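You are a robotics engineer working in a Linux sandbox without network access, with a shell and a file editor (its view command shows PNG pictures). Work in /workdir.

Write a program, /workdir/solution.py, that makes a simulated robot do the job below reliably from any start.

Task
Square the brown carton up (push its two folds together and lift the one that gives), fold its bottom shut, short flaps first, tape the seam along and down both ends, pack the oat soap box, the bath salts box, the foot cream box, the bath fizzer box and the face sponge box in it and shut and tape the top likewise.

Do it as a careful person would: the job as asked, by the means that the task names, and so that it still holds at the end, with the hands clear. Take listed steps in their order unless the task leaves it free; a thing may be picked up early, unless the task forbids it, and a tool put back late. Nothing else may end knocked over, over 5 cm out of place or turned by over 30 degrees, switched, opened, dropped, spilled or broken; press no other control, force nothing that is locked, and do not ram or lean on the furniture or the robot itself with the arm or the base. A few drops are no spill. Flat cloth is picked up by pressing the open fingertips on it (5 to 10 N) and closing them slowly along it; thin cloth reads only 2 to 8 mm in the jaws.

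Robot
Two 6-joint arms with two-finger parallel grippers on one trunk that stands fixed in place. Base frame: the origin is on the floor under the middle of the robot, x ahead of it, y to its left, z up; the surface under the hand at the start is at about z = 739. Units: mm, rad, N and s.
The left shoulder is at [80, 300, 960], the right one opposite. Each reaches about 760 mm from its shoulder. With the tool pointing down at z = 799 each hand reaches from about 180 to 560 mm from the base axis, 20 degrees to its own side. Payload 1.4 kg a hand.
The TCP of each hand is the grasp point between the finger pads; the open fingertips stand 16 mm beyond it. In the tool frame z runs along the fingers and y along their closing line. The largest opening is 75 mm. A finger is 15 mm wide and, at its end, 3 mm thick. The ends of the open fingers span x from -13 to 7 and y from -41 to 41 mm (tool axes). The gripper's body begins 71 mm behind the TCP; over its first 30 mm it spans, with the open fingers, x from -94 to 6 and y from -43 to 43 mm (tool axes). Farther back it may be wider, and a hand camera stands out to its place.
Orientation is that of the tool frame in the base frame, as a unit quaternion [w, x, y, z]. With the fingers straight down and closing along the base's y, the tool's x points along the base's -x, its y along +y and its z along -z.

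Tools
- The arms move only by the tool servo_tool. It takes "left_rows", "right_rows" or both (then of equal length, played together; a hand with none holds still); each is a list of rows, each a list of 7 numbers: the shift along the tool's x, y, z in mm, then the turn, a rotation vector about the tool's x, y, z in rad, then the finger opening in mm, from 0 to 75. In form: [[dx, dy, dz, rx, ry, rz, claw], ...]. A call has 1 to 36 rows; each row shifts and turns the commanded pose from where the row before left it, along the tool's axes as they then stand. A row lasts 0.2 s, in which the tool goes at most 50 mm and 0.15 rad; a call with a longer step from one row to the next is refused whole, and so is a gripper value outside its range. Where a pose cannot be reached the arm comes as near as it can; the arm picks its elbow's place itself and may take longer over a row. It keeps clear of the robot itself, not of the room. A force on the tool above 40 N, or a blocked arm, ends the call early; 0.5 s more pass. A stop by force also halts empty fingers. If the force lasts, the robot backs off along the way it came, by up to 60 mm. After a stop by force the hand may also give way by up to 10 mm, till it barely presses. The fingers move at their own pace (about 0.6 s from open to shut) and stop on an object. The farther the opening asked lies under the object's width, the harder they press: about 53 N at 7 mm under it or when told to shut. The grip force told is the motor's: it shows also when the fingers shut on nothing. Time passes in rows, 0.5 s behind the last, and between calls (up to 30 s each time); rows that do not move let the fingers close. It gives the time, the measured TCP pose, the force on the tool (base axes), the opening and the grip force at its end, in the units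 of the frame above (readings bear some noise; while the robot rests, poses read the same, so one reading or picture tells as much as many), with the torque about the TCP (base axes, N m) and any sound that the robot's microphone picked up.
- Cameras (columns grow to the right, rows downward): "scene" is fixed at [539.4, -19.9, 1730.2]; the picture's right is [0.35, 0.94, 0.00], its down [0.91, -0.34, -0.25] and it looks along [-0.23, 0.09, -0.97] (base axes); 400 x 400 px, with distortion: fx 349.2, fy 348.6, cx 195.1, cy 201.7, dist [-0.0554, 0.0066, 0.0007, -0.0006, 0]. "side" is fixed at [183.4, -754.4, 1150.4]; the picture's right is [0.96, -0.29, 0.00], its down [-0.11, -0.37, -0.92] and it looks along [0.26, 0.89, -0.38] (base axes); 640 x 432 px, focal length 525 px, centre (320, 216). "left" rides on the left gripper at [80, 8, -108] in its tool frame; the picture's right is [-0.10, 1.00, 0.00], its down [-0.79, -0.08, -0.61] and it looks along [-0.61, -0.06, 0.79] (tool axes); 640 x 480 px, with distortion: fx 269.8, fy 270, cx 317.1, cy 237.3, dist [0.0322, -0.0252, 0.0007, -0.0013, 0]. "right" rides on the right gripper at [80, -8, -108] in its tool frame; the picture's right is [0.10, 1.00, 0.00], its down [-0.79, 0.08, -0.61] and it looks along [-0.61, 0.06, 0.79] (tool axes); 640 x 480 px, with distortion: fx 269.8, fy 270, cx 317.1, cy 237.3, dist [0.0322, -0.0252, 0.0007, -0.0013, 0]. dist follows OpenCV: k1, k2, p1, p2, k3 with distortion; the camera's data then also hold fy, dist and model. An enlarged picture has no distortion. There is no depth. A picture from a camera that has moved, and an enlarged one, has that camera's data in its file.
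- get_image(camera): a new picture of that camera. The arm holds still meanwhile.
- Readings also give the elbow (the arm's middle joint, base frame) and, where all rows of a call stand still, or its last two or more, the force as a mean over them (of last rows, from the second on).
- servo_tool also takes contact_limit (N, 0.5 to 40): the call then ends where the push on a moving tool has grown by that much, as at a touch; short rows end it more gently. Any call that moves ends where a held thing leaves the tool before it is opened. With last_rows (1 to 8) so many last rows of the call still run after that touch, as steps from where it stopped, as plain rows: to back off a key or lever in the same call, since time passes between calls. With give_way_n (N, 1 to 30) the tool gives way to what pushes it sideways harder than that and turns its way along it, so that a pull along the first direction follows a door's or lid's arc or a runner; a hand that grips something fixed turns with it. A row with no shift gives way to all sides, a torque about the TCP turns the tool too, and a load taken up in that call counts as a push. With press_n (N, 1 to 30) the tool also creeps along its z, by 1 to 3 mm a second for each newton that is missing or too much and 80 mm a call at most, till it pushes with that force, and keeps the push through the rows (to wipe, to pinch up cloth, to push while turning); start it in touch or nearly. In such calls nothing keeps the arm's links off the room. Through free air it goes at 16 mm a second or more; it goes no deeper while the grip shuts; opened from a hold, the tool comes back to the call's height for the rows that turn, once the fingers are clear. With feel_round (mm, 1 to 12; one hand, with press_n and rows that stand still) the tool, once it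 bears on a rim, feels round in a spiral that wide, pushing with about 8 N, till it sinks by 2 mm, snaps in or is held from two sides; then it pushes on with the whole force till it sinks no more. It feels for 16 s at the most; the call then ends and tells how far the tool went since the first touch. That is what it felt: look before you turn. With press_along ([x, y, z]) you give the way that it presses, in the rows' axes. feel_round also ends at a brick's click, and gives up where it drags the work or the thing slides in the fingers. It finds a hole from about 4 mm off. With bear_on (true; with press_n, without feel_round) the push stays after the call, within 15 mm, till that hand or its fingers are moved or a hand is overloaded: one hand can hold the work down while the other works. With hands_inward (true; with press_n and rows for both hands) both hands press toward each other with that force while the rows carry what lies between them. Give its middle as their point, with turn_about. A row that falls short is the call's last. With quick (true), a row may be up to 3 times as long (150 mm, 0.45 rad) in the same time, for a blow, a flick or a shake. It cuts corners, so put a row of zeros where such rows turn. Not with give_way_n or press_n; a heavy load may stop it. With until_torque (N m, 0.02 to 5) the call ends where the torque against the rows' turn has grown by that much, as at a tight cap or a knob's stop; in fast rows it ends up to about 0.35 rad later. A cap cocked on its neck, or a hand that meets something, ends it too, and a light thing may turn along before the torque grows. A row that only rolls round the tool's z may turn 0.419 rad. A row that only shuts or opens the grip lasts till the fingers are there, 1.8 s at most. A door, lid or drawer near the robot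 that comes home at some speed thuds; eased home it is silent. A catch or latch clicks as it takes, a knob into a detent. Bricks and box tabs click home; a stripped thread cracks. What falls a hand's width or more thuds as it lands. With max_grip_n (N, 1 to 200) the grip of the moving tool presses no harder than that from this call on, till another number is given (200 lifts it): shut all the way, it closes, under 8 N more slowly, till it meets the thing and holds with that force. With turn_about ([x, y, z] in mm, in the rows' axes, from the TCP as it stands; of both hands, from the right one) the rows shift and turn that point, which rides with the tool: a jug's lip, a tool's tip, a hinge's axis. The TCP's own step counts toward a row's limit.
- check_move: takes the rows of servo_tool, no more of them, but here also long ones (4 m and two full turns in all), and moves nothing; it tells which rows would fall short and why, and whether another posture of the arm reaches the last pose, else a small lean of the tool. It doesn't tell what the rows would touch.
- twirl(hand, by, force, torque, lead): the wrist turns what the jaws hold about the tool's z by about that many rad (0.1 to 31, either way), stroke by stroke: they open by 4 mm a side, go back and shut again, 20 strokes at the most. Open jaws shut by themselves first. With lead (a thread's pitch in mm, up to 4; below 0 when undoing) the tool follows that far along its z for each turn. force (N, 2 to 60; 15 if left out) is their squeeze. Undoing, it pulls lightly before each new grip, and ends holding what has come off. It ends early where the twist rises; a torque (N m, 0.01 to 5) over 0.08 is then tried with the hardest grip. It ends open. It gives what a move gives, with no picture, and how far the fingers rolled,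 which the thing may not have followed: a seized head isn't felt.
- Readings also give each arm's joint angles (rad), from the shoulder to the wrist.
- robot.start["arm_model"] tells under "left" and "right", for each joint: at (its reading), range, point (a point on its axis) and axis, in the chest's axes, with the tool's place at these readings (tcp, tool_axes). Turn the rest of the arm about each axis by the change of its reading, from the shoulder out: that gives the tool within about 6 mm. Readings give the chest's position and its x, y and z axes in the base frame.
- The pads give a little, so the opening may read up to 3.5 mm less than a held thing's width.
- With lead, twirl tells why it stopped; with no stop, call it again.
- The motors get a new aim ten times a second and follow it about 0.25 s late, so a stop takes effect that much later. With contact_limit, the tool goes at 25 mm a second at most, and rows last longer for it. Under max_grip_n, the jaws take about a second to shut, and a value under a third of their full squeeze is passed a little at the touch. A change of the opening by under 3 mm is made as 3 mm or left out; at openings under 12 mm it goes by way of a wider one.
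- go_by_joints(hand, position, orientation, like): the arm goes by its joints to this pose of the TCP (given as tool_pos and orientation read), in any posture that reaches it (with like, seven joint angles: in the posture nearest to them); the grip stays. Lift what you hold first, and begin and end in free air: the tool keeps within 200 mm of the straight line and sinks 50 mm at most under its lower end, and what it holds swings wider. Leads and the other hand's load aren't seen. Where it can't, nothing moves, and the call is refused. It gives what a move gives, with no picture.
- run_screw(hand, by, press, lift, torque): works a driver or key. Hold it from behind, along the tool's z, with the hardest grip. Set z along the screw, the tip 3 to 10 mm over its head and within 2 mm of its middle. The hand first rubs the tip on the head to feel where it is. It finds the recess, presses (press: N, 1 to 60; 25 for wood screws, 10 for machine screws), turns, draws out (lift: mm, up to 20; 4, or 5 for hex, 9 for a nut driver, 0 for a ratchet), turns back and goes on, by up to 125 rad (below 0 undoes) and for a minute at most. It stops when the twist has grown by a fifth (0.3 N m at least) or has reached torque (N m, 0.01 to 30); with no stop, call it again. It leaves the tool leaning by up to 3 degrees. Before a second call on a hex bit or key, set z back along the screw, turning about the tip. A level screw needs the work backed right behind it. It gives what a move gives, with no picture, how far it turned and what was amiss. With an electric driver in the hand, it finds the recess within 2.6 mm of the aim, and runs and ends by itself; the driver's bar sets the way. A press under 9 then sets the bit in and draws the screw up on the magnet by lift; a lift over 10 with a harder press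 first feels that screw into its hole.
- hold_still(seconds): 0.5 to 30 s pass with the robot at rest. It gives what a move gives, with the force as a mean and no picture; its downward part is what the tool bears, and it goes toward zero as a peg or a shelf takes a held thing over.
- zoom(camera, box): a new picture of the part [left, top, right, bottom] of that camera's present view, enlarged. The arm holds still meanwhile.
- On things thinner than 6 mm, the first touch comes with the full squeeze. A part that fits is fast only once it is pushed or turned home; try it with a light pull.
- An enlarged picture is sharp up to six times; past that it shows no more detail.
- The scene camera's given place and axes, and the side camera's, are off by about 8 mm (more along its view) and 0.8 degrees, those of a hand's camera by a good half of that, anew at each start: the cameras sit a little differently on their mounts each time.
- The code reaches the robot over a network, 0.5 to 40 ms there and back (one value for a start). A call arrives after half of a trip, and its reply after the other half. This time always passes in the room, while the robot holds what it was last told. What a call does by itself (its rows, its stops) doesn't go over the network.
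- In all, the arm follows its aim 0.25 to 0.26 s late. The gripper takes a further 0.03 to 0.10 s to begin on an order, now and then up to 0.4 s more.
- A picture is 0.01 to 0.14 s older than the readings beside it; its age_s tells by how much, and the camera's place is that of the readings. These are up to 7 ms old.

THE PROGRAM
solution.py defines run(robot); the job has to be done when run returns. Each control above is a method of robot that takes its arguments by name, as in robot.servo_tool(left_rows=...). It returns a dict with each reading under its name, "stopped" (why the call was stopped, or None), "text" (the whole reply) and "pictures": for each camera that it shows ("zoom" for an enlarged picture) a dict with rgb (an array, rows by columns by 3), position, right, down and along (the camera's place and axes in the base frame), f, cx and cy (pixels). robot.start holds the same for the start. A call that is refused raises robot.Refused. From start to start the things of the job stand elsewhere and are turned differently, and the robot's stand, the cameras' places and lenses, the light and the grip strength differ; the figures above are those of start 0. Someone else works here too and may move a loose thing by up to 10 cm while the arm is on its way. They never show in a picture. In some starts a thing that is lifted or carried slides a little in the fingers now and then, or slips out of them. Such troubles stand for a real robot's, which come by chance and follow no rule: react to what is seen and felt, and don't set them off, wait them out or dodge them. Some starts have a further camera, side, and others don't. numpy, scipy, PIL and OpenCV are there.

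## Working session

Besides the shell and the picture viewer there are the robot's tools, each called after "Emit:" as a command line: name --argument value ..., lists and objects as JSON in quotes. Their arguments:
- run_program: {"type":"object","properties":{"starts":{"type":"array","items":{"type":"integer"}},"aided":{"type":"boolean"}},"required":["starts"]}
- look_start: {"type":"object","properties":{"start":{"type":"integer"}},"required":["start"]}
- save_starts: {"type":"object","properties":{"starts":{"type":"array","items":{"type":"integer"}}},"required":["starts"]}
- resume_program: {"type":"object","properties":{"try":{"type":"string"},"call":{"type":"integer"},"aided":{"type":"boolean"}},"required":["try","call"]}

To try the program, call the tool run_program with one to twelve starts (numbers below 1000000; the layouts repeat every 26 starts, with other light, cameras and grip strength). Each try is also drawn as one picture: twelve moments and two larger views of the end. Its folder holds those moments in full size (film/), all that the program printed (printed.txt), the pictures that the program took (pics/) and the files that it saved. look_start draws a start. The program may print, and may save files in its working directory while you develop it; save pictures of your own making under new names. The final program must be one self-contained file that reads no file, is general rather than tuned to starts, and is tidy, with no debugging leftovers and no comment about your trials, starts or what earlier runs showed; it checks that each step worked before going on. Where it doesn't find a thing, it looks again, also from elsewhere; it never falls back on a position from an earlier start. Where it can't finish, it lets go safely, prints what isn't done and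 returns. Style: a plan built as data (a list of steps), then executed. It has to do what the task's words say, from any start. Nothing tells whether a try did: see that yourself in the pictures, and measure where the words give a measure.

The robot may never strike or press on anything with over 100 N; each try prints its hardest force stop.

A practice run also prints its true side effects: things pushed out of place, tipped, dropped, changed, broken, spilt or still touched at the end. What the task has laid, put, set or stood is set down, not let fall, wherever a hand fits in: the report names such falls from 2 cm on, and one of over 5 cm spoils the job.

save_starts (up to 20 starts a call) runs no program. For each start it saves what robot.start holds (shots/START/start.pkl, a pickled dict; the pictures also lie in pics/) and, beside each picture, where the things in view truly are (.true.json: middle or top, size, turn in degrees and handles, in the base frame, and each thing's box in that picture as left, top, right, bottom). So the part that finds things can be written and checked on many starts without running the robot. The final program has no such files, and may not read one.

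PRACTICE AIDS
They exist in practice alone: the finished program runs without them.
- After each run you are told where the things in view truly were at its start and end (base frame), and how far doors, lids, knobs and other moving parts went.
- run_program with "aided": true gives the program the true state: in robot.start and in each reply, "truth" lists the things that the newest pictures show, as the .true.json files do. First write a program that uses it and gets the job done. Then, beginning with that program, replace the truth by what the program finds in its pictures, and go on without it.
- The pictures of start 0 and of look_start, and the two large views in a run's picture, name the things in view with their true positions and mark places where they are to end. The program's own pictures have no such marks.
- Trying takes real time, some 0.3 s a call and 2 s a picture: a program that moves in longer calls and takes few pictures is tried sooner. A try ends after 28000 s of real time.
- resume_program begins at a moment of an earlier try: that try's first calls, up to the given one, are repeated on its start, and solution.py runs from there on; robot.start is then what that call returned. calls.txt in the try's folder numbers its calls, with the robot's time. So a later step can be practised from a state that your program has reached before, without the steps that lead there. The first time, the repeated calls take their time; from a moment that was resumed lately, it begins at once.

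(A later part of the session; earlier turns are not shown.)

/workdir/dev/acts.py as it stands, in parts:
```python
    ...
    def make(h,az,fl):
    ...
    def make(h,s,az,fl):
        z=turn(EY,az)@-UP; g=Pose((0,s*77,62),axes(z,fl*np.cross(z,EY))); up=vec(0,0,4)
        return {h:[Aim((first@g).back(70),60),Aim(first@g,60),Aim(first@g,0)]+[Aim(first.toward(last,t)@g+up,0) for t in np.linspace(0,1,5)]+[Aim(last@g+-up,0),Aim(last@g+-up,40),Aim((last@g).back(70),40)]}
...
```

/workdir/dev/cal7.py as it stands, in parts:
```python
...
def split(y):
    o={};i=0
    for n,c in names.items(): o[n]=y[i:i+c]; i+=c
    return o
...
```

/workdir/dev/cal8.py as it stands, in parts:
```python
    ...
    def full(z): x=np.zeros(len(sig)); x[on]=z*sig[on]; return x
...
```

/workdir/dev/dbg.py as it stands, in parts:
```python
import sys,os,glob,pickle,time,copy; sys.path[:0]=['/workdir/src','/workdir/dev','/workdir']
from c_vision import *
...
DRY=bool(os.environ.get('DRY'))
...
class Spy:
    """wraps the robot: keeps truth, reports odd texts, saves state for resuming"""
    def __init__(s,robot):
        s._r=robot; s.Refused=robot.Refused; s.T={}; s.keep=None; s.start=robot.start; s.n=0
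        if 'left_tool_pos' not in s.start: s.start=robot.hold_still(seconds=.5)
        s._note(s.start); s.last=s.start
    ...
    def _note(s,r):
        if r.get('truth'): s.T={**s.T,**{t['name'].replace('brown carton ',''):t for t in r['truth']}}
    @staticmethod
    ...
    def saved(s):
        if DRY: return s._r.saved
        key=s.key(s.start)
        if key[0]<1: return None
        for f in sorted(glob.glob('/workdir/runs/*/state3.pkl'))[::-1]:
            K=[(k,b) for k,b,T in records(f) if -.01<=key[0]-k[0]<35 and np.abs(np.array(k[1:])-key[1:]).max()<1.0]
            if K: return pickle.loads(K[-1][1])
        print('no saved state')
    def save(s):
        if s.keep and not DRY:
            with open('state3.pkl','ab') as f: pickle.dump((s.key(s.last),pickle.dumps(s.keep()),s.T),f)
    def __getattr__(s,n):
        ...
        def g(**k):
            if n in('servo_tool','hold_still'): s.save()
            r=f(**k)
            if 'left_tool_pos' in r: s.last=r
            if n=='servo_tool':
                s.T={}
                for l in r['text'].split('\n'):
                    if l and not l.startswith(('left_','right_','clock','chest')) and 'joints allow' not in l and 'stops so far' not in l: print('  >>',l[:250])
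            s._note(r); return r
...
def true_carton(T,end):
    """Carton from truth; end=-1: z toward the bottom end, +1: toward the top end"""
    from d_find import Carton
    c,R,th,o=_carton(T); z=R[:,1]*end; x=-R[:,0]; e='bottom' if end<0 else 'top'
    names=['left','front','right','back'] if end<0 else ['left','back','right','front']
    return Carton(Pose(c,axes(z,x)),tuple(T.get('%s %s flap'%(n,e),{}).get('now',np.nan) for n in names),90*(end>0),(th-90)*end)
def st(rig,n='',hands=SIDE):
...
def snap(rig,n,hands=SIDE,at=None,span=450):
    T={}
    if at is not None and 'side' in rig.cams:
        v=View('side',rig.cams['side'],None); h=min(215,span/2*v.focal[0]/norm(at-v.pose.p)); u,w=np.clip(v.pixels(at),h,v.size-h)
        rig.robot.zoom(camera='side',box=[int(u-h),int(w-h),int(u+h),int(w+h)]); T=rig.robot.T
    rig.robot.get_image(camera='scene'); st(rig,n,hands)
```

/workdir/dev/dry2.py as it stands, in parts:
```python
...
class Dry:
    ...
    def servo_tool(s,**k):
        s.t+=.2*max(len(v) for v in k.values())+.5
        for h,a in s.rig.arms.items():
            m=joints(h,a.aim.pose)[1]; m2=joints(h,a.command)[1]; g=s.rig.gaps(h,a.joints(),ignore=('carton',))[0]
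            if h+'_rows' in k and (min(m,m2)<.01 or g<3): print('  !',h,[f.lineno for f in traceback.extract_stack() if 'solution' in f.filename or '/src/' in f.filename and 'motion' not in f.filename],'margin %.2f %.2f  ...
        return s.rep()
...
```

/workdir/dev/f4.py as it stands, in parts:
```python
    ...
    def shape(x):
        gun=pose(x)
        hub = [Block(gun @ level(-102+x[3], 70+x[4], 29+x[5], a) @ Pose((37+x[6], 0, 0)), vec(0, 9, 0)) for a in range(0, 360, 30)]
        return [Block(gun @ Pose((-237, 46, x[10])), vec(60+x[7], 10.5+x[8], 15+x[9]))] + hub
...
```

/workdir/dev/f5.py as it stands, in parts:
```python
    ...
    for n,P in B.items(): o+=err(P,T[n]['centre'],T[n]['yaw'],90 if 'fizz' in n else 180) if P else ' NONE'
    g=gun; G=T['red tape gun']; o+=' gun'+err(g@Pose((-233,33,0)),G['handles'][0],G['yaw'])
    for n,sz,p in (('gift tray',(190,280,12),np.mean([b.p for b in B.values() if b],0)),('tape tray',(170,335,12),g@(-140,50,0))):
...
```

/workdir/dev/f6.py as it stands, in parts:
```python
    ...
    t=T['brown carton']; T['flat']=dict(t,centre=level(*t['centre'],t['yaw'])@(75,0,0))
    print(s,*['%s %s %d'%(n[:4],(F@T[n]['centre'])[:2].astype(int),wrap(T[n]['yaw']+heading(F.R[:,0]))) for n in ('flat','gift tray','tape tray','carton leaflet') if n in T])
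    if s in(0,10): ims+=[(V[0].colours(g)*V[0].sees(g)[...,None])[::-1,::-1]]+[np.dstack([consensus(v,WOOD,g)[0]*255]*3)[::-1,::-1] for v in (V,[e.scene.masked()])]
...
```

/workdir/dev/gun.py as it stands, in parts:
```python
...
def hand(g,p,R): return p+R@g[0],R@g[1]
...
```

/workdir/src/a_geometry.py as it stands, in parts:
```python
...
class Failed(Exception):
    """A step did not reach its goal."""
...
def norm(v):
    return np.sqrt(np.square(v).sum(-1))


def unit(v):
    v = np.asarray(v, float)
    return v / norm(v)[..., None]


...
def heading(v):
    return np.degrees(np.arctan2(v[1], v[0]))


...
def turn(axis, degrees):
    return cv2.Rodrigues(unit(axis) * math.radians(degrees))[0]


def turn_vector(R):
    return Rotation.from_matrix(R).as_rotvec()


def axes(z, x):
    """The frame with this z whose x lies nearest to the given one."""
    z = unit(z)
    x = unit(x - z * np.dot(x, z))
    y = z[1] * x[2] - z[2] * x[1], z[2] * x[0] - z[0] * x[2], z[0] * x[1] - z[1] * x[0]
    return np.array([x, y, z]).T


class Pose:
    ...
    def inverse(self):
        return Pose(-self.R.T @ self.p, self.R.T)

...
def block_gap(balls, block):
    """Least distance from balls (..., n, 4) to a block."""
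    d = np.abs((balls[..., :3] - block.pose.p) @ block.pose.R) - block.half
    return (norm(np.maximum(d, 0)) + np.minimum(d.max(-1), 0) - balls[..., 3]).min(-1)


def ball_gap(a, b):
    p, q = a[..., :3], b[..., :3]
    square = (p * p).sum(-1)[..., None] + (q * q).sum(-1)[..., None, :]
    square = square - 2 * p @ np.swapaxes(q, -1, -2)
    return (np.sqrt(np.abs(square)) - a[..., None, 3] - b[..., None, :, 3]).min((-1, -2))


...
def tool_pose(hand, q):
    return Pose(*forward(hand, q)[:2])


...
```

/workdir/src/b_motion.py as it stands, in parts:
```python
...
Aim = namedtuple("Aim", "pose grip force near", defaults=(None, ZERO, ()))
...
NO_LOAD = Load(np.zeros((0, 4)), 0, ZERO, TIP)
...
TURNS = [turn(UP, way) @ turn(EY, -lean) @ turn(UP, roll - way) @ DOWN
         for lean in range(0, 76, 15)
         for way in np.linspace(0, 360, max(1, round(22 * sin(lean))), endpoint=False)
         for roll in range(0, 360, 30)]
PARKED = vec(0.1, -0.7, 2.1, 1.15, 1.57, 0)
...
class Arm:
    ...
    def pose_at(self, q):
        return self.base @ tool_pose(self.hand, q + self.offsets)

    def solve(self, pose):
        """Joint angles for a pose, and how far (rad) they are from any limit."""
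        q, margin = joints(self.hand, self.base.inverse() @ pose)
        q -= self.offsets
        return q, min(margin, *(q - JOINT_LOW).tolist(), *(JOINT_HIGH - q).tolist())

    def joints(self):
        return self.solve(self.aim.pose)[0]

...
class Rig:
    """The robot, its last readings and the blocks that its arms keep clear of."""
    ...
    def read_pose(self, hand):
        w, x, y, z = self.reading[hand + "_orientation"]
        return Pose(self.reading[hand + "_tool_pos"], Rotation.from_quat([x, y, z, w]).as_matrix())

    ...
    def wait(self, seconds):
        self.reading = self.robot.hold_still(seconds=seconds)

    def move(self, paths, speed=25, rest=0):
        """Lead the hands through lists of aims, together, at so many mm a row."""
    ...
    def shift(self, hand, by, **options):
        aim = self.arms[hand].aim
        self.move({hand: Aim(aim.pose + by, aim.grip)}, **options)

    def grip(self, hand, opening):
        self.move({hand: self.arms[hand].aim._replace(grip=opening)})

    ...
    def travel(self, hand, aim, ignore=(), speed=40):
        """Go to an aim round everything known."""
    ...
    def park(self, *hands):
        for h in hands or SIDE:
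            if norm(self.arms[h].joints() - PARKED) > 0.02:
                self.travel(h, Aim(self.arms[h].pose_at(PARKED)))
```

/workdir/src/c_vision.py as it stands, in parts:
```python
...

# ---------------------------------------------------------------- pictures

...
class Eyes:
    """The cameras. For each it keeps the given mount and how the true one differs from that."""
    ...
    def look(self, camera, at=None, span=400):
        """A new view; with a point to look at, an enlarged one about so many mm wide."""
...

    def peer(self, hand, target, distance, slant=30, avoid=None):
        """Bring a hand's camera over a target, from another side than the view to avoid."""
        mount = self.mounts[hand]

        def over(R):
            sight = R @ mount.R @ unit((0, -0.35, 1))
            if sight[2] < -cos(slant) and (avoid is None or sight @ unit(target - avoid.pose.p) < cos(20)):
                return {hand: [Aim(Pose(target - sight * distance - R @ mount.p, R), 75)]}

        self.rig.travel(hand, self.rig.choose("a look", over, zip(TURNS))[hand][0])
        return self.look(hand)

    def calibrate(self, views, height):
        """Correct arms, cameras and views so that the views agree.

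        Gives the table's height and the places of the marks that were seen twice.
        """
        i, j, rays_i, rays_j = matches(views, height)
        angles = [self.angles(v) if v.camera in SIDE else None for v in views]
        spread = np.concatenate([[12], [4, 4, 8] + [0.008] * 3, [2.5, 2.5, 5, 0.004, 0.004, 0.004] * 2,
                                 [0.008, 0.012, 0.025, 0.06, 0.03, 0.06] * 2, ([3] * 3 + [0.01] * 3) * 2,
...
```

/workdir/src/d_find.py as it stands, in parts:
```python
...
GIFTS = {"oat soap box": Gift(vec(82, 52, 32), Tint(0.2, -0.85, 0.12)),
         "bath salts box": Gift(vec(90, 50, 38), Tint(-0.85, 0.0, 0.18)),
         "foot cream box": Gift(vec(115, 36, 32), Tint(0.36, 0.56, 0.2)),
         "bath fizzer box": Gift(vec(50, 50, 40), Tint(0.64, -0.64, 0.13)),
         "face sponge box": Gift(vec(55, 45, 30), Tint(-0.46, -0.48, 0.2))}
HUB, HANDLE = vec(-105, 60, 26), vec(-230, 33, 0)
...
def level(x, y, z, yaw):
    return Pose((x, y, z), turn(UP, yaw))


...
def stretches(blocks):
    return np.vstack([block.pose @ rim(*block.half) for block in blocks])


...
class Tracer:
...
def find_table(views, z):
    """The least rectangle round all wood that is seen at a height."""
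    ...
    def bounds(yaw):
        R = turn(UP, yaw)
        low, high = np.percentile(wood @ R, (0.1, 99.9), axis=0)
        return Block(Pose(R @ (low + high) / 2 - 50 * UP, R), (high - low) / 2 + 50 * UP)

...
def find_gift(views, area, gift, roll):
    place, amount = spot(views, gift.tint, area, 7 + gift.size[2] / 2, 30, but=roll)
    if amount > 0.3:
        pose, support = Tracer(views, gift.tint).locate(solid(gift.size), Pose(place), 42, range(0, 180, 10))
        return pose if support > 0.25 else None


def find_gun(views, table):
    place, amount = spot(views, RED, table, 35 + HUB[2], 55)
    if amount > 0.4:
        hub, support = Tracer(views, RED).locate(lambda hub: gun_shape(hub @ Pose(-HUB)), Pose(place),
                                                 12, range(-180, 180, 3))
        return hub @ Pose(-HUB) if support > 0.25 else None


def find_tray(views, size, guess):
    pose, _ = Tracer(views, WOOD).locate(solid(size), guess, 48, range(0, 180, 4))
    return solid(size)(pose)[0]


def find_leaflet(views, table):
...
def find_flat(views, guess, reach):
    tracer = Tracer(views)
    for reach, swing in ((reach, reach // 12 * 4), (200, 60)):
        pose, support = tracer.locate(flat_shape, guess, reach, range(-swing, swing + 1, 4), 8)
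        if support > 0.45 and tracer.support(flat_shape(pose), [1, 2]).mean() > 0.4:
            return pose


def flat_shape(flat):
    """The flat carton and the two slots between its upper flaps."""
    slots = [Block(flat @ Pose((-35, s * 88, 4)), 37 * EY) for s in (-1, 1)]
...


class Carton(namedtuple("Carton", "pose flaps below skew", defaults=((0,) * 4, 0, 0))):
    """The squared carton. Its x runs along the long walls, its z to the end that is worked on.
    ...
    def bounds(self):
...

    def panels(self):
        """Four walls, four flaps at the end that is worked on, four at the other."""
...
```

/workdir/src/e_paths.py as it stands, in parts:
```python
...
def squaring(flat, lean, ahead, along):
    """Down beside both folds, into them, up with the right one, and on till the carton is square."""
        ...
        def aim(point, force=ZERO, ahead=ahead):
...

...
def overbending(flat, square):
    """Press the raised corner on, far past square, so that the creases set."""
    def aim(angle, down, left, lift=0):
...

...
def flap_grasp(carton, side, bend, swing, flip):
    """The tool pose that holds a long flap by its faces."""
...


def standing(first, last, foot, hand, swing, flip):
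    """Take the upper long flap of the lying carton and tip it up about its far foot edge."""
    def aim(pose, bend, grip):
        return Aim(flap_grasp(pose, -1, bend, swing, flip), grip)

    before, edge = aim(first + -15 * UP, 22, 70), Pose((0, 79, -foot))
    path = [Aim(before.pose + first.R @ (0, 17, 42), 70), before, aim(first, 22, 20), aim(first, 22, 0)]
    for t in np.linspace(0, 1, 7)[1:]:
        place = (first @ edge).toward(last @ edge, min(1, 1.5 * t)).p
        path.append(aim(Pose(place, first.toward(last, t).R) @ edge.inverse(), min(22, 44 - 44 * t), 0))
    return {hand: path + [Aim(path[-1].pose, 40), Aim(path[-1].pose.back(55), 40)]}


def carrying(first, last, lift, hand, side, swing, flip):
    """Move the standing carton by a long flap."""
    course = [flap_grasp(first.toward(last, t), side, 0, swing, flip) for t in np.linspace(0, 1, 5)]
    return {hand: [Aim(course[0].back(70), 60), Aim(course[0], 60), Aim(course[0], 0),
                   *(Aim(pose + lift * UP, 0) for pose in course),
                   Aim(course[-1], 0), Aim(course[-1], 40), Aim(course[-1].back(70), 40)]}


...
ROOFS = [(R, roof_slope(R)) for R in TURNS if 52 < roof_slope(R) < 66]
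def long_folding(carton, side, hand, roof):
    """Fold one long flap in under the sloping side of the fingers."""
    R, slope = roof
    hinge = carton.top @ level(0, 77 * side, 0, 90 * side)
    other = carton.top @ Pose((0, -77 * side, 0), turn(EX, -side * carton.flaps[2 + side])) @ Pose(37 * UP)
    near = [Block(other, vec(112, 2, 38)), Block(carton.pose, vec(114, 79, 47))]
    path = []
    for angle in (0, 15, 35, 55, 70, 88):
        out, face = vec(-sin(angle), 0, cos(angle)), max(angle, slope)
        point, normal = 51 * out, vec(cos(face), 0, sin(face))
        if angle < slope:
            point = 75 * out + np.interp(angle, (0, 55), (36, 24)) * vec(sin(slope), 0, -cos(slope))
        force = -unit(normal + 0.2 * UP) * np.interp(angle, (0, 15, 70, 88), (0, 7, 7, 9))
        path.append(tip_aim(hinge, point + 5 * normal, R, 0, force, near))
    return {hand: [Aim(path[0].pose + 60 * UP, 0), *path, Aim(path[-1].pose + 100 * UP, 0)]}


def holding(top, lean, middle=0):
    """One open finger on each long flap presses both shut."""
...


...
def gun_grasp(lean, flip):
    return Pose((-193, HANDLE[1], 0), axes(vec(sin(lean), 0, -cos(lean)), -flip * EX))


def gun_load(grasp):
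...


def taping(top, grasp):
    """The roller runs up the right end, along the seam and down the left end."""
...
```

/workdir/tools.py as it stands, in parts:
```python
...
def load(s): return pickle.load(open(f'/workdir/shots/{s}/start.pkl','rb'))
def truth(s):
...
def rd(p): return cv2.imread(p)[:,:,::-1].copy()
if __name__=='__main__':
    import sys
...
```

```bash
cd /workdir && python3 - <<'E'
s=open('src/e_paths.py').read()
s=s.replace("aim(first + -15 * UP, 22, 70)","aim(first + -15 * UP, -22, 70)").replace("(0, 17, 42), 70), before, aim(first, 22, 20), aim(first, 22, 0)]","(0, -17, 42), 70), before, aim(first, -22, 20), aim(first, -22, 0)]").replace("min(22, 44 - 44 * t)","max(-22, 44 * t - 44)")
s=s.replace("Pose((-193, HANDLE[1], 0)","Pose((-202 - 9 * flip, HANDLE[1], 0)")
open('src/e_paths.py','w').write(s)
s=open('src/c_vision.py').read()
a=s.index('    def peer'); b=s.index('    def calibrate')
s=s[:a]+'''    def peer(self, hand, target, distance, slants=(0, 35), near=()):
        """Point a hand's camera at a target, at a slant from the vertical within a range."""
        mount = self.mounts[hand]

        def over(R):
            sight = R @ mount.R @ unit((0, -0.35, 1))
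            if cos(slants[1]) <= -sight[2] <= cos(slants[0]):
                return {hand: [Aim(Pose(target - sight * distance - R @ mount.p, R), 75, ZERO, near)]}

        paths = self.rig.best(over, zip(TURNS), least=0.05)[2]
        if paths:
            self.rig.travel(hand, paths[hand][0])
        else:
            self.rig.park(hand)

    def watch(self, target, span=440):
        """Views of a place from the scene camera and, from beside its sight, the empty hands."""
        way = self.scene.pose.p - target
        sight = Block(Pose(target + way / 2, axes(way, EX)), vec(span / 3, span / 3, norm(way) / 2))
        hands = [h for h, arm in self.rig.arms.items() if not arm.load.weight]
        for h in sorted(hands, key=lambda h: norm(self.rig.pose(h).p - target)):
            self.peer(h, target, span, (30, 65), [sight])
        return [self.look("scene", target, span), *map(self.look, hands)]

'''+s[b:]
open('src/c_vision.py','w').write(s)
E
cat > src/f_job.py <<'E'
from e_paths import *

# ---------------------------------------------------------------- the job

SURVEY = [(-0.03, 0.13, 2.53, -0.35, 1.13, 1.62), (-0.01, 0.46, 1.95, 0.53, 0.68, 1.43),
          (1.0, 0.56, 0.96, 1.33, 1.82, 1.69), (0.84, 0.83, 0.83, 1.18, 1.72, -0.83),
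          (0.89, -0.08, 2.62, 0, 2.41, -1.8), (0.24, 0.25, 1.26, 1.36, 1.21, -1.45)]
EASY = 0.3
MOVES = sorted((0.08 * any((x, y, yaw)) + math.hypot(x, y, 2 * yaw) / 3000, x, y, yaw)
               for x in range(-210, 211, 30) for y in range(-210, 211, 30) for yaw in range(-80, 81, 8))
Ways = namedtuple("Ways", "make options load", defaults=(NO_LOAD,))
Ways.__doc__ = "The paths make(*option) that would do a thing, with this load in the right hand."


def ways(make, *choices, load=NO_LOAD):
    return Ways(make, list(itertools.product(*choices)), load)


class Job:
    def __init__(self, robot):
        self.rig = Rig(robot)
        self.eyes = Eyes(self.rig)
        self.table = self.height = self.flat = self.carton = self.gun = self.gun_home = None
        self.gifts = {}

    def note(self, *what, **how):  # DEV
        pass  # DEV

    # ------------------------------------------------------------ looking

    def survey(self):
        rig, eyes, height = self.rig, self.eyes, 739
        rig.blocks = {"table": Block(Pose((900, 0, 750)), vec(750, 1200, 80)),
                      "leaflet": Block(Pose((800, 0, 850)), vec(240, 900, 400)),
                      "wall": Block(Pose((400, 580, 1000)), vec(900, 200, 900))}
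        rig.park("right", "left")
        views = [eyes.look("scene", vec(520, y, height), 560) for y in (-330, 0, 330)]
        more = []
        for h, target in (("left", vec(500, 330, height)), ("right", vec(430, -520, height))):
            for q in SURVEY:
                rig.travel(h, Aim(tool_pose(h, q), 75))
                more.append(eyes.look(h))
            eyes.peer(h, target, 390)
            views.append(eyes.look(h))
            rig.park(h)
            views.append(eyes.look(h))
        self.height = eyes.calibrate(views + more, height)[0]
        self.note("survey", views=views + more)  # DEV
        self.table = table = find_table(views + more, self.height)
        rig.blocks = {"table": table, "leaflet": find_leaflet(views, table),
                      "wall": Block(table.pose @ Pose((0, table.half[1] + 200, 0)), vec(1500, 200, 1500))}
        self.see_gun(views)
        self.gun_home = self.gun
        for name in GIFTS:
            self.see_gift(name, views)
        gifts = np.mean([pose.p for pose in self.gifts.values()], 0)
        for name, size, (x, y, _) in (("gift tray", (190, 280, 12), gifts),
                                      ("tape tray", (170, 335, 12), self.gun @ (-140, 50, 0))):
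            rig.blocks[name] = find_tray(views, size, Pose((x, y, self.height + 6)))
        x, y, _ = (gifts + self.gun @ HANDLE) / 2
        self.flat = level(x, y, self.height + 7, heading(self.gun @ HUB - gifts))
        self.see_flat(views)

    def see_gun(self, views):
        self.gun = find_gun(views, self.table)
        self.mark_gun()

    def mark_gun(self):
        self.rig.blocks["gun"] = Block(self.gun @ Pose((-75, 51, 0)), vec(87, 64, 29))
        self.rig.blocks["handle"] = Block(self.gun @ Pose(HANDLE), vec(63, 11, 16))

    def see_gift(self, name, views):
        self.gifts[name] = find_gift(views, self.table, GIFTS[name], self.gun @ HUB)
        self.rig.blocks[name] = Block(self.gifts[name], GIFTS[name].size / 2)

    def see_flat(self, views=None):
        self.flat = find_flat(views or self.eyes.watch(self.flat.p, 500), self.flat, 120)
        self.rig.blocks["carton"] = flat_shape(self.flat)[0]

    def expect(self, carton):
        self.carton = carton
        self.rig.blocks["carton"] = carton.bounds()

    # ------------------------------------------------------------ choosing

    def rate(self, ways, ignore=(), **limits):
        arm = self.rig.arms["right"]
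        load, arm.load = arm.load, ways.load
        best = self.rig.best(ways.make, ways.options, ("carton", "other arm", *ignore), **limits)
        arm.load = load
        return best

    def choose(self, purpose, ways, ignore=()):
        ease, option, paths = self.rate(ways, ignore, least=-0.15, enough=EASY + 0.1)
        self.note(purpose, ease=ease, option=option)  # DEV
        if not paths:
            raise Failed("the arms have no room for " + purpose)
        return paths

    def room(self, block):
        """How far a block on the table is from the table's edge and from other things."""
        points = stretches([block]).mean(1)
        inside = (self.table.half - np.abs(self.table.pose.inverse() @ points))[:, :2].min()
        balls = np.column_stack([points, np.full(len(points), 8)])
        others = [b for name, b in self.rig.blocks.items() if name not in ("table", "carton")]
        return min(inside, *(block_gap(balls, other) for other in others + ROBOT_BLOCKS))

    def station(self, pose, space, needs):
        """A pose near this one with room for space(pose), where all of needs(pose) can be done."""
        best, found = -0.3, pose
        for cost, x, y, yaw in MOVES:
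            least = best + cost
            if least >= EASY:
                break
            at = Pose(pose.p + (x, y, 0), turn(UP, yaw) @ pose.R)
            ease = min(EASY, *(self.room(block) / 80 for block in space(at)))
            for need in needs(at) if ease > least else ():
                ease = min(ease, self.rate(need, enough=ease, least=least)[0])
                if ease <= least:
                    break
            if ease > least:
                best, found = ease - cost, at
        self.note("station", ease=best, option=(*found.p[:2], heading(found.R[:, 0]), found is pose or norm(found.p - pose.p)))  # DEV
        return found

    def approach(self, paths):
        """Bring the hands to the first aims of their paths, and an idle one out of the way."""
        rig = self.rig
        for h in SIDE:
            if h not in paths and not rig.arms[h].load.weight:
                rig.park(h)
        for h, path in paths.items():
            rig.travel(h, path[0])

    def follow(self, paths, first=1, last=None, **options):
        self.rig.move({h: path[first:last] for h, path in paths.items()}, **options)

    # ------------------------------------------------------------ squaring

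    @staticmethod
    def squarings(flat):
        def whole(*option):
            paths = squaring(flat, *option)
            return {h: path[1:3] + path[4::3] for h, path in paths.items()}
        return ways(whole, (42, 36, 30), (0.2, 0, 0.4), (-20, 20))

    def slide_flat(self):
        goal = self.station(self.flat, lambda at: [Block(at, vec(190, 100, 4)),
                                                   Block(at @ Pose((-150, 0, 45)), vec(80, 100, 5))],
                            lambda at: [self.squarings(at)])
        if apart(goal, self.flat) < 1:
            return
        way = 180 if abs(heading(self.flat.R[:, 0]) + 90) < 90 else 0
        paths = self.choose("moving the flat carton",
                            ways(functools.partial(sliding, self.flat, goal), (way, 90, 270), (0, -50, 50),
                                 (10, 25, 40), (10, 25, 40)), ["table"])
        self.approach(paths)
        self.follow(paths, speed=12)
        self.flat = goal
        self.see_flat()

    def square(self):
        rig, flat = self.rig, self.flat
        option = self.rate(self.squarings(flat), ["table"], enough=0.2)[1]
        paths = squaring(flat, *option)
        self.approach(paths)
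        self.follow(paths, 1, 2, speed=10, rest=2)
        felt = {h: (rig.pose(h).p - paths[h][1].pose.p) * UP for h in SIDE}
        self.note("touch", option=option, snap=None)  # DEV

        def press(force, lift, gap=0):
            rig.move({h: Aim(paths[h][2].pose + felt[h] + (lift if h == "right" else -3) * UP
                             + -s * gap * flat.R[:, 0], 0, s * force * flat.R[:, 0])
                      for h, s in SIDE.items()}, 8, rest=1)
            return (rig.pose("right") @ TIP - rig.pose("left") @ TIP) @ flat.R[:, 0]

        for lift in (4, 1.5, 6.5, -1, 9):
            press(0, lift, 5)
            shut = press(4, lift)
            press(15, lift - 1)
            self.note("press", snap=None)  # DEV
            if press(15, lift + 14) < shut - 15:
                break
            press(0, lift + 10, 8)
        else:
            raise Failed("the carton's folds do not give")
        self.note("pop", snap=flat.p)  # DEV
        self.follow(paths, 3, speed=10)
        self.note("square", snap=flat.p)  # DEV
        onward = overbending(flat, Aim(rig.pose("right")))
        self.follow(onward, 0, 1, speed=6, rest=1)
        rig.shift("left", flat.R @ (-20, 0, 20))
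        rig.shift("left", flat.R @ (-110, -40, 130))
        self.follow(onward, 1, 4, speed=10)
        self.note("over", snap=flat.p)  # DEV
        rig.wait(8)
        self.follow(onward, 4, speed=12)
        self.expect(Carton(flat @ Pose((-75, 0, 72), axes(-EY, -EX))))
        self.see_carton()

    # ------------------------------------------------------------ standing and folding

    @staticmethod
    def short_foldings(carton):
        return ways(functools.partial(short_folding, carton.top), (0, 10, 20, 30))

    @staticmethod
    def long_foldings(carton, side):
        return ways(functools.partial(long_folding, carton, side), SIDE, ROOFS)

    def stand(self):
        lying = self.carton
        foot = 54 if lying.below else 126
        edge = Pose((0, 79, -foot))
        upright = level(*(lying.pose @ edge.p)[:2], self.height, heading(lying.pose.R[:, 0])) @ edge.inverse()

        def standings(at):
            return ways(functools.partial(standing, lying.pose, at, foot), SIDE,
                        sorted(range(-50, 51, 10), key=abs), (1, -1))

        goal = self.station(upright + (lying.pose.p - upright.p) * (1, 1, 0),
                            lambda at: [lying._replace(pose=at).bounds()],
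                            lambda at: [self.short_foldings(Carton(at)), standings(at)])
        paths = self.choose("standing the carton up", standings(goal))
        self.approach(paths)
        self.follow(paths, 1, 4, rest=2)
        self.note("grip", snap=lying.pose.p)  # DEV
        self.follow(paths, 4, -2, speed=18)
        self.follow(paths, -2, -1, rest=2)
        self.follow(paths, -1)
        self.expect(lying._replace(pose=goal))
        self.see_carton()

    def bring(self, needs):
        """Move the standing carton to where the hands can do what is needed."""
        carton = self.carton

        def carryings(at):
            return ways(functools.partial(carrying, carton.pose, at, 4), SIDE, (1, -1),
                        sorted(range(-45, 46, 15), key=abs), (1, -1))

        goal = self.station(carton.pose, lambda at: [carton._replace(pose=at).bounds()],
                            lambda at: needs(carton._replace(pose=at)))
        if apart(goal, carton.pose) < 1:
            return
        paths = self.choose("moving the carton", carryings(goal))
        self.approach(paths)
        self.follow(paths, 1, 3, rest=2)
        self.follow(paths, 3, -1, speed=15, rest=2)
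        self.follow(paths, -1)
        self.expect(carton._replace(pose=goal))
        self.see_carton()

    def fold_short(self):
        self.bring(lambda carton: [self.short_foldings(carton)])
        paths = self.choose("the short flaps", self.short_foldings(self.carton))
        self.approach(paths)
        self.follow(paths, speed=10)
        self.note("in", snap=self.carton.pose.p)  # DEV
        self.rig.wait(15)
        self.rig.move({h: [Aim(aim.pose, 0) for aim in path[-2:3:-1]] for h, path in paths.items()}, 15)
        self.expect(self.carton._replace(flaps=(90, 0, 90, 0)))
        self.rig.move({h: Aim(arm.aim.pose + 45 * UP, 0) for h, arm in self.rig.arms.items()})
        self.see_carton()

    def tapings(self, carton):
        grasp = gun_grasp(8, -1)

        def whole(lean):
            right = taping(carton.top, grasp)["right"]
            right = [right[k] for k in (0, 3, 6, 8, 11)]
            parked = Aim(self.rig.arms["left"].pose_at(ASIDE), 0)
            return {"left": holding(carton.top, lean)["left"][::2] + [parked] * 2, "right": right}
        return ways(whole, (35, 25, 45), load=gun_load(grasp))

    def fold_long(self):
        self.bring(lambda carton: [self.tapings(carton), self.long_foldings(carton, 1),
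                                   self.long_foldings(carton._replace(flaps=(90, 45, 90, 0)), -1)])
        for side in (1, -1):
            paths = self.choose("a long flap", self.long_foldings(self.carton, side))
            self.approach(paths)
            self.follow(paths, 1, -1, speed=10)
            self.note("long", snap=self.carton.pose.p)  # DEV
            self.rig.wait(10)
            self.follow(paths, -1, speed=14)
            flaps = list(self.carton.flaps)
            flaps[2 - side] = 45
            self.expect(self.carton._replace(flaps=tuple(flaps)))
            self.see_carton()

    # ------------------------------------------------------------ taping

    def lift_gun(self, grasp):
        rig, pose = self.rig, self.gun @ grasp
        rig.travel("right", Aim(pose + 80 * UP, 60))
        rig.move({"right": [Aim(pose, 60), Aim(pose, 0)]}, 15, rest=3)
        rig.arms["right"].load = gun_load(grasp)
        self.grasp = grasp
        del rig.blocks["gun"], rig.blocks["handle"]
        rig.shift("right", 60 * UP, speed=15)
        self.note("gun", snap=pose.p)  # DEV

    def lay_gun(self, gun):
        rig, pose = self.rig, gun @ self.grasp
        rig.travel("right", Aim(pose + 55 * UP, 0))
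        rig.move({"right": Aim(pose + 12 * UP, 0)}, 15)
        rig.arms["right"].load = NO_LOAD
        rig.move({"right": Aim(pose, 0)}, 4, rest=1)
        rig.grip("right", 60)
        rig.shift("right", 90 * UP)
        self.gun = gun
        self.mark_gun()
        self.eyes.peer("right", gun @ (-150, 40, 0), 330)
        self.see_gun([self.eyes.look("right"), self.eyes.look("scene", gun @ (-150, 40, 0))])

    def turn_gun(self):
        """Lay the gun across its tray, where the wrist can take it the right way round."""
        def turned(yaw, shift):
            return self.gun_home @ Pose(HUB + (0, shift, 0), turn(UP, yaw)) @ Pose(-HUB)

        def both(yaw, shift, lean):
            poses = [self.gun @ gun_grasp(lean, 1), turned(yaw, shift) @ gun_grasp(lean, 1),
                     turned(yaw, shift) @ gun_grasp(8, -1)]
            return {"right": [Aim(pose + up * UP, 60) for pose in poses for up in (0, 80)]}

        ease, (yaw, shift, lean), _ = self.rate(ways(both, range(50, 131, 10), (-15,), (0, 15, 30)),
                                                ["gun", "handle", "table", "tape tray"], enough=EASY)
        self.note("turn gun", ease=ease, option=(yaw, lean))  # DEV
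        self.lift_gun(gun_grasp(lean, 1))
        self.lay_gun(turned(yaw, shift))

    def tape(self):
        rig, top = self.rig, self.carton.top
        lean, = self.rate(self.tapings(self.carton), enough=EASY)[1]
        hold = holding(top, lean, 37.5 * (sin(self.carton.flaps[3]) - sin(self.carton.flaps[1])))
        self.lift_gun(gun_grasp(8, -1))
        self.approach(hold)
        self.follow(hold, speed=10, rest=2)
        self.note("held", snap=top.p)  # DEV
        self.expect(self.carton._replace(flaps=(90,) * 4))
        self.see_carton([self.eyes.look("scene", top.p), self.eyes.look("left")])

    def tape2(self):
        rig, top = self.rig, self.carton.top
        run = taping(top, self.grasp)
        rig.travel("right", run["right"][0])
        self.note("ready", snap=top.p, views=[self.eyes.look(c) for c in SIDE] + [self.eyes.look("scene", top.p)])  # DEV
        self.follow(run, 1, 2, speed=8)
        self.note("wall1", snap=top.p)  # DEV
        self.follow(run, 2, 7, speed=8)
        self.note("half", snap=top.p)  # DEV
        rig.shift("left", 60 * UP, speed=12)
        rig.travel("left", Aim(rig.arms["left"].pose_at(ASIDE), 75))
        for k in range(7, 12):
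            self.follow(run, k, k + 1, speed=8)
            self.note(k, snap=top.p)  # DEV


ASIDE = vec(-0.3, -0.7, 2.1, 1.15, 1.57, 0)


def apart(a, b):
    """How far two poses lie apart, with a degree counted as 2 mm."""
    return norm(a.p - b.p) + 2 * np.degrees(norm(turn_vector(a.R.T @ b.R)))
E
cat > dev/devjob.py <<'E'
import sys; sys.path.insert(0,'/workdir/dev')
from dbg import *
from f_job import *
def short(o):
    if isinstance(o,(tuple,list)): return '('+' '.join(short(x) for x in o)+')'
    if isinstance(o,np.ndarray): return str(o[:,2].round(1)) if o.ndim==2 else str(o.round())
    return '%.3g'%o if isinstance(o,float) else str(o)
class Dev(Job):
    def __init__(s,robot):
        spy=Spy(robot); old=spy.saved()
        if old: s.__dict__.update(old); s.rig.robot=spy; s.rig.reading=spy.start
        else:
            Job.__init__(s,spy); s.rig.cams={c:dict(p,rgb=np.zeros(np.shape(p['rgb'])[:2]+(1,),np.uint8)) for c,p in spy.start['pictures'].items() if c=='side'}
        def keep():
            s.rig.reading={k:v for k,v in s.rig.reading.items() if k!='pictures'}; return s.__dict__
        spy.keep=keep; s.t0=time.time()
        if DRY: robot.rig=s.rig; robot.job=s
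    def note(s,what,ease=None,option=None,views=None,**k):
        if ease is not None or option is not None: print(' ',what,'' if ease is None else '%.2f'%ease,short(option),'cpu%d'%(time.time()-s.t0) if DRY else '',flush=True)
        if DRY: return
        if 'snap' in k: snap(s.rig,'#%d %s'%(s.rig.robot.n,what),[h for h,a in s.rig.arms.items() if a.aim.grip<70],k['snap'])
        if views:
            with open('views.pkl','ab') as f: pickle.dump((what,views,s.rig.robot.T,s.carton,s.height,s.rig.blocks,{h:s.rig.pose(h) for h in SIDE}),f)
    def see_carton(s,views=None):
        views=views or s.eyes.watch(s.carton.pose.p)
        if DRY: return
        s.note('carton',views=views); st(s.rig,'seen',[])
        c=true_carton(s.rig.robot.T,1 if s.carton.below else -1)
        s.expect(c._replace(pose=c.pose+vec(2,0,1),flaps=tuple(b if np.isnan(a) else a for a,b in zip(c.flaps,s.carton.flaps))))
    def do(s,*names):
        for n in names:
            n,*a=n if isinstance(n,tuple) else (n,)
            s.rig.wait(.5); print('== %s %s (clock %.1f)'%(n,short(a) if a else '',s.rig.reading['clock']),flush=True); s.rig.robot.save(True); getattr(s,n)(*a)
        s.rig.wait(.5); s.rig.robot.save(True)
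E
python3 - <<'E'
s=open('/workdir/dev/dbg.py').read()
s=s.replace("    def save(s):\n        if s.keep and not DRY:","    def save(s,now=False):\n        if now and s.keep and not DRY:").replace("            if n in('servo_tool','hold_still'): s.save()\n","            s.n+=1\n")
open('/workdir/dev/dbg.py','w').write(s)
E
cat > dev/dry3.py <<'E'
"""dry3.py STARTS(comma) step step ...: offline run from a calibrated survey"""
import sys,os; os.environ['DRY']='1'; sys.path[:0]=['/workdir/dev','/workdir','/workdir/src']
from devjob import *
import tools,traceback
class Refused(Exception): pass
class Dry:
    Refused=Refused
    def __init__(s,n): s.S=s.start=tools.load(n%26); s.t=0; s.saved=None; s.seen=set()
    def rep(s,**k):
        r=dict(s.S,text='clock:',pictures={},clock=s.t,stopped=None); r.update(k)
        for h,a in s.rig.arms.items():
            P=tool_pose(h,a.joints()); q=Rotation.from_matrix(P.R).as_quat(); F=a.aim.force
            r[h+'_tool_pos']=list(P.p+(F*2 if abs(norm(F)-15)<.01 else 0)); r[h+'_orientation']=[q[3],*q[:3]]; r[h+'_width']=max(a.aim.grip,22 if a.load.weight>3 else 3); r[h+'_force']=list(-F)
        return r
    def servo_tool(s,**k):
        s.t+=.2*max(len(v) for v in k.values())+.5
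        for h,a in s.rig.arms.items():
            m=a.solve(a.aim.pose)[1]; B=[k for k,b in [*enumerate(ROBOT_BLOCKS),*s.rig.blocks.items()] if k not in('carton','table','gun','handle') and block_gap(a.balls(a.joints()),b)[0]<3]
            w=(h,*[f.lineno for f in traceback.extract_stack() if 'f_job' in f.filename])
            if h+'_rows' in k and (m<.01 or B) and w not in s.seen: print('  !',w,'margin %.2f'%m,B); s.seen.add(w)
        return s.rep()
    def hold_still(s,seconds): s.t+=seconds; return s.rep()
    def get_image(s,camera): return s.rep(pictures={camera:s.S['pictures'][camera]})
    def zoom(s,camera,box): return s.rep(pictures={'zoom':s.S['pictures'][camera]})
class DryJob(Dev):
    def see_flat(s,views=None): s.rig.blocks['carton']=flat_shape(s.flat)[0]
    def see_gun(s,views=None): s.mark_gun()
    def see_gift(s,name,views=None): s.rig.blocks[name]=Block(s.gifts[name],GIFTS[name].size/2)
def world(n):
    f='/workdir/cal/w%d.pkl'%n
    if not os.path.exists(f):
        V,T,e,z,m=pickle.load(open('/workdir/cal/%d.pkl'%n,'rb')); tb=find_table(V,z); P=lambda k:level(*T[k]['centre'],T[k]['yaw'])
        B={'table':tb,'leaflet':find_leaflet(V[1:4]+V[10:12]+V[18:],tb),'wall':Block(tb.pose@Pose((0,tb.half[1]+200,0)),vec(1500,200,1500))}
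        for k in ('gift tray','tape tray'): B[k]=Block(P(k),vec(*T[k]['size'])/2)
        G=T['red tape gun']; gun=level(*G['handles'][0],G['yaw'])@Pose((233,-33,0))
        pickle.dump((B,dict(table=tb,height=z,gun=gun,gun_home=gun,gifts={k:P(k) for k in GIFTS},flat=P('brown carton')@Pose((75,0,z+7-T['brown carton']['centre'][2])))),open(f,'wb'))
    return pickle.load(open(f,'rb'))
def job(n):
    j=DryJob(Dry(n)); j.rig.blocks,d=world(n); j.__dict__.update(d); j.see_flat(); j.see_gun()
    for k in GIFTS: j.see_gift(k)
    for a in j.rig.arms.values(): a.aim=Aim(a.pose_at(PARKED),75); a.command=a.aim.pose
    return j
if __name__=='__main__':
    for n in map(int,sys.argv[1].split(',')):
        print('#####',n); j=job(n)
        try: j.do(*[tuple(a.split(':')) for a in sys.argv[2:]])
        except Failed as e: print('FAILED',e,[f.lineno for f in traceback.extract_tb(e.__traceback__) if 'f_job' in f.filename])
E
sed -i 's/ease = min(ease, self.rate(need, enough/ease = min(ease, self.rate(need, ["table"], enough/' src/f_job.py
export OMP_NUM_THREADS=1; python3 dev/dry3.py 4 slide_flat square stand fold_short fold_long turn_gun tape tape2
```

```text
##### 4
== slide_flat  (clock 0.5)
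  station 0.30 (416 -179 -93 0) cpu3
== square  (clock 1.0)
  touch  (36 0.2 20) cpu3
== stand  (clock 42.6)
  station -0.00 (420 -104 103 0) cpu17
  standing the carton up 0.09 (left 50 1) cpu17
== fold_short  (clock 64.7)
  station 0.27 (420 -104 103 0) cpu17
  the short flaps 0.27 (30) cpu17
== fold_long  (clock 99.3)
  station -0.01 (420 -104 103 0) cpu31
  a long flap 0.45 (left ([-0.1  0.9 -0.5] 65.1)) cpu31
  a long flap -0.01 (left ([ 0.1 -1.  -0.3] 57.1)) cpu32
== turn_gun  (clock 162.4)
  turn gun 0.44 (50 0) cpu32
== tape  (clock 179.4)
== tape2  (clock 195.8)
```

```bash
cd /workdir && grep -h roof runs/04[3-6]_start4/printed.txt | cut -c1-120; cat >> dev/dry3.py <<'E'
def why(rig,paths,ignore=('carton','table')):
    for h,P in paths.items():
        o=[]
        for a in P:
            q,m=rig.arms[h].solve(a.pose); b=rig.arms[h].balls(q,a.grip); lim=np.minimum(q-JOINT_LOW,JOINT_HIGH-q)
            C=[(m-.05,'j%d'%lim.argmin() if lim.min()<=m else 'reach')]+[(block_gap(b[:,6:],k)[0]/25,'near%d'%i) for i,k in enumerate(a.near)]+[(block_gap(b,k)[0]/60,str(n)[:6]) for n,k in [*enumerate(ROBOT_BLOCKS),*rig.blocks.items()] if n not in ignore]
            o.append('%.2f:%s'%min(C))
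        print('   ',h,*o)
E
cat > dev/s2.py <<'E'
from dry3 import *
j=job(4); j.rig.blocks={'table':j.table}; print(len(ROOFS))
for H in (126,54):
  for az in (90,105,120,135,150):
    o='H%d az%d'%(H,az)
    for x,y in ((400,-80),(440,-140),(450,-60),(500,-80),(500,0),(500,80)):
        c=Carton(level(x,y,j.height+H,az),(90,0,90,0)); R=lambda w:max(-9,round(20*j.rate(w,['table'],least=-.5)[0]))
        o+=' |%3d%3d%3d%3d%3d%3d'%(R(j.short_foldings(c)),R(j.tapings(c)),R(j.long_foldings(c,1)),R(j.long_foldings(c._replace(flaps=(90,45,90,0)),-1)),R(j.long_foldings(c,-1)),R(j.long_foldings(c._replace(flaps=(90,0,90,45)),1)))
    print(o)
for az in (105,135):
  c=Carton(level(450,-60,j.height+126,az),(90,45,90,0)); e,o,P=j.rate(j.long_foldings(c,-1)); print(o[1][0][:,2],o[1][0][:,0]); why(j.rig,P)
E
python3 dev/s2.py
```

```text
roof 0.43530297816641716 left [ 0.8 -0.3 -0.5] [-0.4  0.3 -0.8]
72
H126 az90 |  8 -4 10  0  8  0 |  3  0 11  0  7  0 |  7 -4 12  0  7  0 |  1 -4 13 -3  4  0 |  4 -9 13 -2  3  0 |  1 -9 13 -3  4  0
H126 az105 |  6  3 12  0 12  0 |  2  3 12  0  7  0 |  4  3 12  0 10  0 | -1  2 12  0  3  0 | -3 -5 10  0  6  0 | -5 -9 13  0  7  0
H126 az120 |  1  1 12  1 12  0 | -4  3 12  0 12  0 | -4  3 12  0 12  0 | -8  3 12  0 10  0 | -8  3 12  0 12  0 | -9 -9 12  0 12  0
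H126 az135 | -5 -9 12  1 12  1 | -9  3 12  0 12  0 | -9  3 12  0 12  0 | -9  3 12  0 12  0 | -9  3 12  0 12  0 | -9 -8 12  1 12  0
H126 az150 | -9 -9 12  0 12  0 | -9  1 10  0 12  0 | -9  2 13  0 12  0 | -9  3 13  0 12  0 | -9  3 12  0 12  0 | -9  3 12  1 12  1
H54 az90 |  9  1 10  1 10  1 |  6  3 11  0  7  0 |  8 -2 12  0  7  0 |  4 -3 13  0  7  0 |  7 -9 13  0  6  0 |  4 -9 13  0  7  0
H54 az105 |  7  3 11  1 11  1 |  3  3 12  0 10  0 |  7  3 12  1 12  0 |  3  3 12  0  7  0 |  1 -2 12  0  9  0 | -2 -9 10  1  8  0
H54 az120 |  2 -4  9  1  9  1 | -2  3 12  0 12  0 |  2  3 10  1 10  1 | -6  3 12  0 12  0 | -5  3 12  1 12  0 | -8 -9 10  1 12  1
H54 az135 | -4 -9  9  1  8  1 | -7 -3 12  0 12  0 | -8 -3 10  1  9  1 | -8  3 12  0 12  0 | -9  3 10  1 10  1 | -9 -2  9  1  9  1
H54 az150 | -8 -9  9  1  9  1 | -9 -4 12  0 12  1 | -9 -3 10  1 10  1 | -9  0 12  0 12  0 | -9  1 13  1  9  1 | -9  1  8  1  7  1
[ 0.1 -1.  -0.3] [ 0.1  0.3 -1. ]
    left 0.50:reach 0.65:reach 0.70:j4 0.74:j4 0.50:near0 0.08:near0 -0.01:near0 0.79:j4
[ 0.1 -1.  -0.3] [ 0.1  0.3 -1. ]
    left 1.06:reach 0.95:j2 0.92:j2 0.83:near1 0.50:near0 0.08:near0 -0.01:near0 0.98:j2
```

```bash
cd /workdir && python3 - <<'E'
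s=open('src/e_paths.py').read()
s=s.replace("    other = carton.top @ Pose((0, -77 * side, 0), turn(EX, -side * carton.flaps[2 + side])) @ Pose(37 * UP)\n","    yields = 85 if carton.flaps[2 + side] > 30 else 0\n    other = carton.top @ Pose((0, -77 * side, 0), turn(EX, -side * yields)) @ Pose(37 * UP)\n")
s=s.replace("0, force, near))","0, force, near if angle < 80 else ()))")
open('src/e_paths.py','w').write(s)
s=open('src/f_job.py').read()
s=s.replace("(0, 3, 6, 8, 11)","(0, 3, 5, 8, 11)").replace("range(-210, 211, 30) for y in range(-210, 211, 30)","range(-180, 181, 30) for y in range(-240, 241, 40)")
open('src/f_job.py','w').write(s)
E
cat > dev/s2.py <<'E'
from dry3 import *
j=job(4)
for l in (42,30): why(j.rig,squaring(j.flat,l,.2,-20))
lying=Carton(j.flat @ Pose((-75, 0, 72), axes(-EY, -EX))); at=level(430,-80,j.height+126,103)
for h in SIDE:
  for sw in (-70,-50,-30,0,30,50,70):
    e,o,P=j.rate(ways(functools.partial(standing,lying.pose,at,126),[h],[sw],(1,-1)))
    if e>-.3: print(o); why(j.rig,P)
c=Carton(at,(90,45,90,0)); e,o,P=j.rate(j.long_foldings(c,-1)); print(o[1][0][:,2],o[1][0][:,0]); why(j.rig,P); print(j.rate(j.tapings(c))[:2])
E
python3 dev/s2.py
```

```text
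    left 0.90:j4 0.34:oat so 0.35:oat so 0.35:oat so 0.35:oat so 0.35:oat so 0.35:oat so 0.35:oat so
    right 0.55:j3 0.02:gun 0.19:gun 0.72:j4 0.70:j4 0.71:j4 0.73:j4 0.77:j2
    left 0.95:reach 0.64:oat so 0.65:oat so 0.65:oat so 0.65:oat so 0.65:oat so 0.65:oat so 0.65:oat so
    right 0.70:j3 0.26:gun 0.42:gun 0.86:j3 0.86:j3 0.89:j3 0.88:j2 0.83:j2
('left', 50, 1)
    left 0.09:0 0.21:0 0.46:j3 0.46:j3 0.72:j2 0.97:j2 0.87:reach 0.73:reach 0.43:reach 0.15:reach 0.15:reach 0.19:reach
('left', 70, 1)
    left 0.07:0 0.13:j3 0.20:j3 0.20:j3 0.56:j2 0.74:j2 0.92:j2 0.89:j4 0.78:j4 0.60:reach 0.60:reach 0.63:j4
[ 0.8  0.3 -0.5] [-0.6  0.2 -0.8]
    right 0.68:reach 0.91:reach 1.04:reach 0.97:j2 0.83:j2 0.76:j2 0.71:j2 0.99:j2
(0.1660857979230268, (35,))
```

```bash
cd /workdir && python3 - <<'E'
s=open('src/e_paths.py').read()
s=s.replace("""    before, edge = aim(first + -15 * UP, -22, 70), Pose((0, 79, -foot))
""","""    before = aim(first + -15 * UP, -22, 70)._replace(near=Carton(first + -15 * UP, (0, 0, 0, -22)).panels()[4:8])
    edge = Pose((0, 79, -foot))
""")
s=s.replace("Aim(course[0], 60), Aim(course[0], 0),","Aim(course[0], 60, ZERO, Carton(first).panels()[6 - side:7 - side]),\n                   Aim(course[0], 0),")
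open('src/e_paths.py','w').write(s)
s=open('src/f_job.py').read()
s=s.replace("EASY = 0.3","EASY = 0.25")
s=s.replace("sorted(range(-50, 51, 10), key=abs), (1, -1))","SWINGS, (1, -1))")
s=s.replace("Ways = namedtuple","SWINGS = sorted(range(-72, 73, 12), key=abs)\nWays = namedtuple")
s=s.replace("lambda at: [self.squarings(at)])","lambda at: [self.squarings(at), self.reachings(squared(at))])")
s=s.replace("self.expect(Carton(flat @ Pose((-75, 0, 72), axes(-EY, -EX))))","self.expect(squared(flat))")
s=s.replace("    def slide_flat(self):","""    @staticmethod
    def reachings(lying):
        def reach(hand, swing, flip):
            pose = flap_grasp(lying.pose + -15 * UP, -1, -22, swing, flip)
            return {hand: [Aim(pose + lying.pose.R @ (0, -17, 42), 70), Aim(pose, 70)]}
        return Ways(reach, [(h, swing, 1 if swing > 0 else -1) for h in SIDE for swing in SWINGS])

    def slide_flat(self):""")
s=s.replace("def apart(a, b):","""def squared(flat):
    return Carton(flat @ Pose((-75, 0, 72), axes(-EY, -EX)))


def apart(a, b):""")
open('src/f_job.py','w').write(s)
E
cat > dev/s2.py <<'E'
from dry3 import *
j=job(4)
lying=squared(j.flat); at=level(430,-80,j.height+126,103)
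for sw in (48,60,72):
    e,o,P=j.rate(ways(functools.partial(standing,lying.pose,at,126),['left'],[sw],(1,-1))); print(o); why(j.rig,P)
c=Carton(at,(90,45,90,0)); w=j.tapings(c); e,o,P=j.rate(w); j.rig.arms['right'].load=w.load; why(j.rig,P)
print([round(ball_gap(*[j.rig.arms[h].balls(j.rig.arms[h].solve(P[h][k].pose)[0],P[h][k].grip) for h in SIDE])[0]) for k in range(5)])
j.rig.arms['right'].load=NO_LOAD; j.rig.blocks={}
for az in (60,75,90,105,120,135):
    print(az,*[' '.join('%3d'%max(-9,20*j.rate(j.reachings(Carton(level(x,y,818,az)@Pose(ZERO,turn(EX,-90)))))[0]) for y in (-160,-80,0,80,160))+' |' for x in (360,400,440,480)])
E
python3 dev/s2.py
```

```text
('left', 48, 1)
    left 0.09:0 0.21:0 0.47:0 0.47:0 0.74:j2 1.00:j2 0.83:reach 0.69:reach 0.39:reach 0.10:reach 0.10:reach 0.13:reach
('left', 60, 1)
    left 0.07:0 0.24:0 0.32:j3 0.32:j3 0.62:j2 0.84:j2 1.07:j2 0.96:reach 0.66:reach 0.38:reach 0.38:reach 0.46:reach
('left', 72, 1)
    left 0.07:0 0.10:j3 0.17:j3 0.17:j3 0.55:j2 0.72:j2 0.90:j2 0.87:j4 0.76:j4 0.64:reach 0.64:reach 0.61:j4
    left 0.19:reach 0.40:reach 0.54:reach 0.17:reach 0.17:reach
    right 0.56:j2 0.80:j2 0.83:j2 0.32:j4 0.30:j4
[148, 138, 88, 72, 52]
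60   0   0  -1  -4  -3 |   5   4   2   1   0 |   9   8  10   9   8 |  12  10  12  11  12 |
75  -2  -2  -3  -4  -4 |   1   1   0   0  -1 |   6   8   8   7   6 |  13  12  13  13  14 |
90  -4  -4  -4  -4  -4 |   0   0   0   0   0 |   5   7   7   6   5 |  13  13  11  13  13 |
105  -4  -4  -3  -2  -2 |  -1   0   0   1   1 |   6   7   8   8   6 |  14  13  13  12  13 |
120  -3  -4  -1   0   0 |   0   1   2   4   5 |   8   9  10   8   9 |  12  11  12  10  13 |
135  -2  -2   0   2   5 |   3   5   5   5   8 |   5   9   9   8  10 |   6  10  11   9  10 |
```

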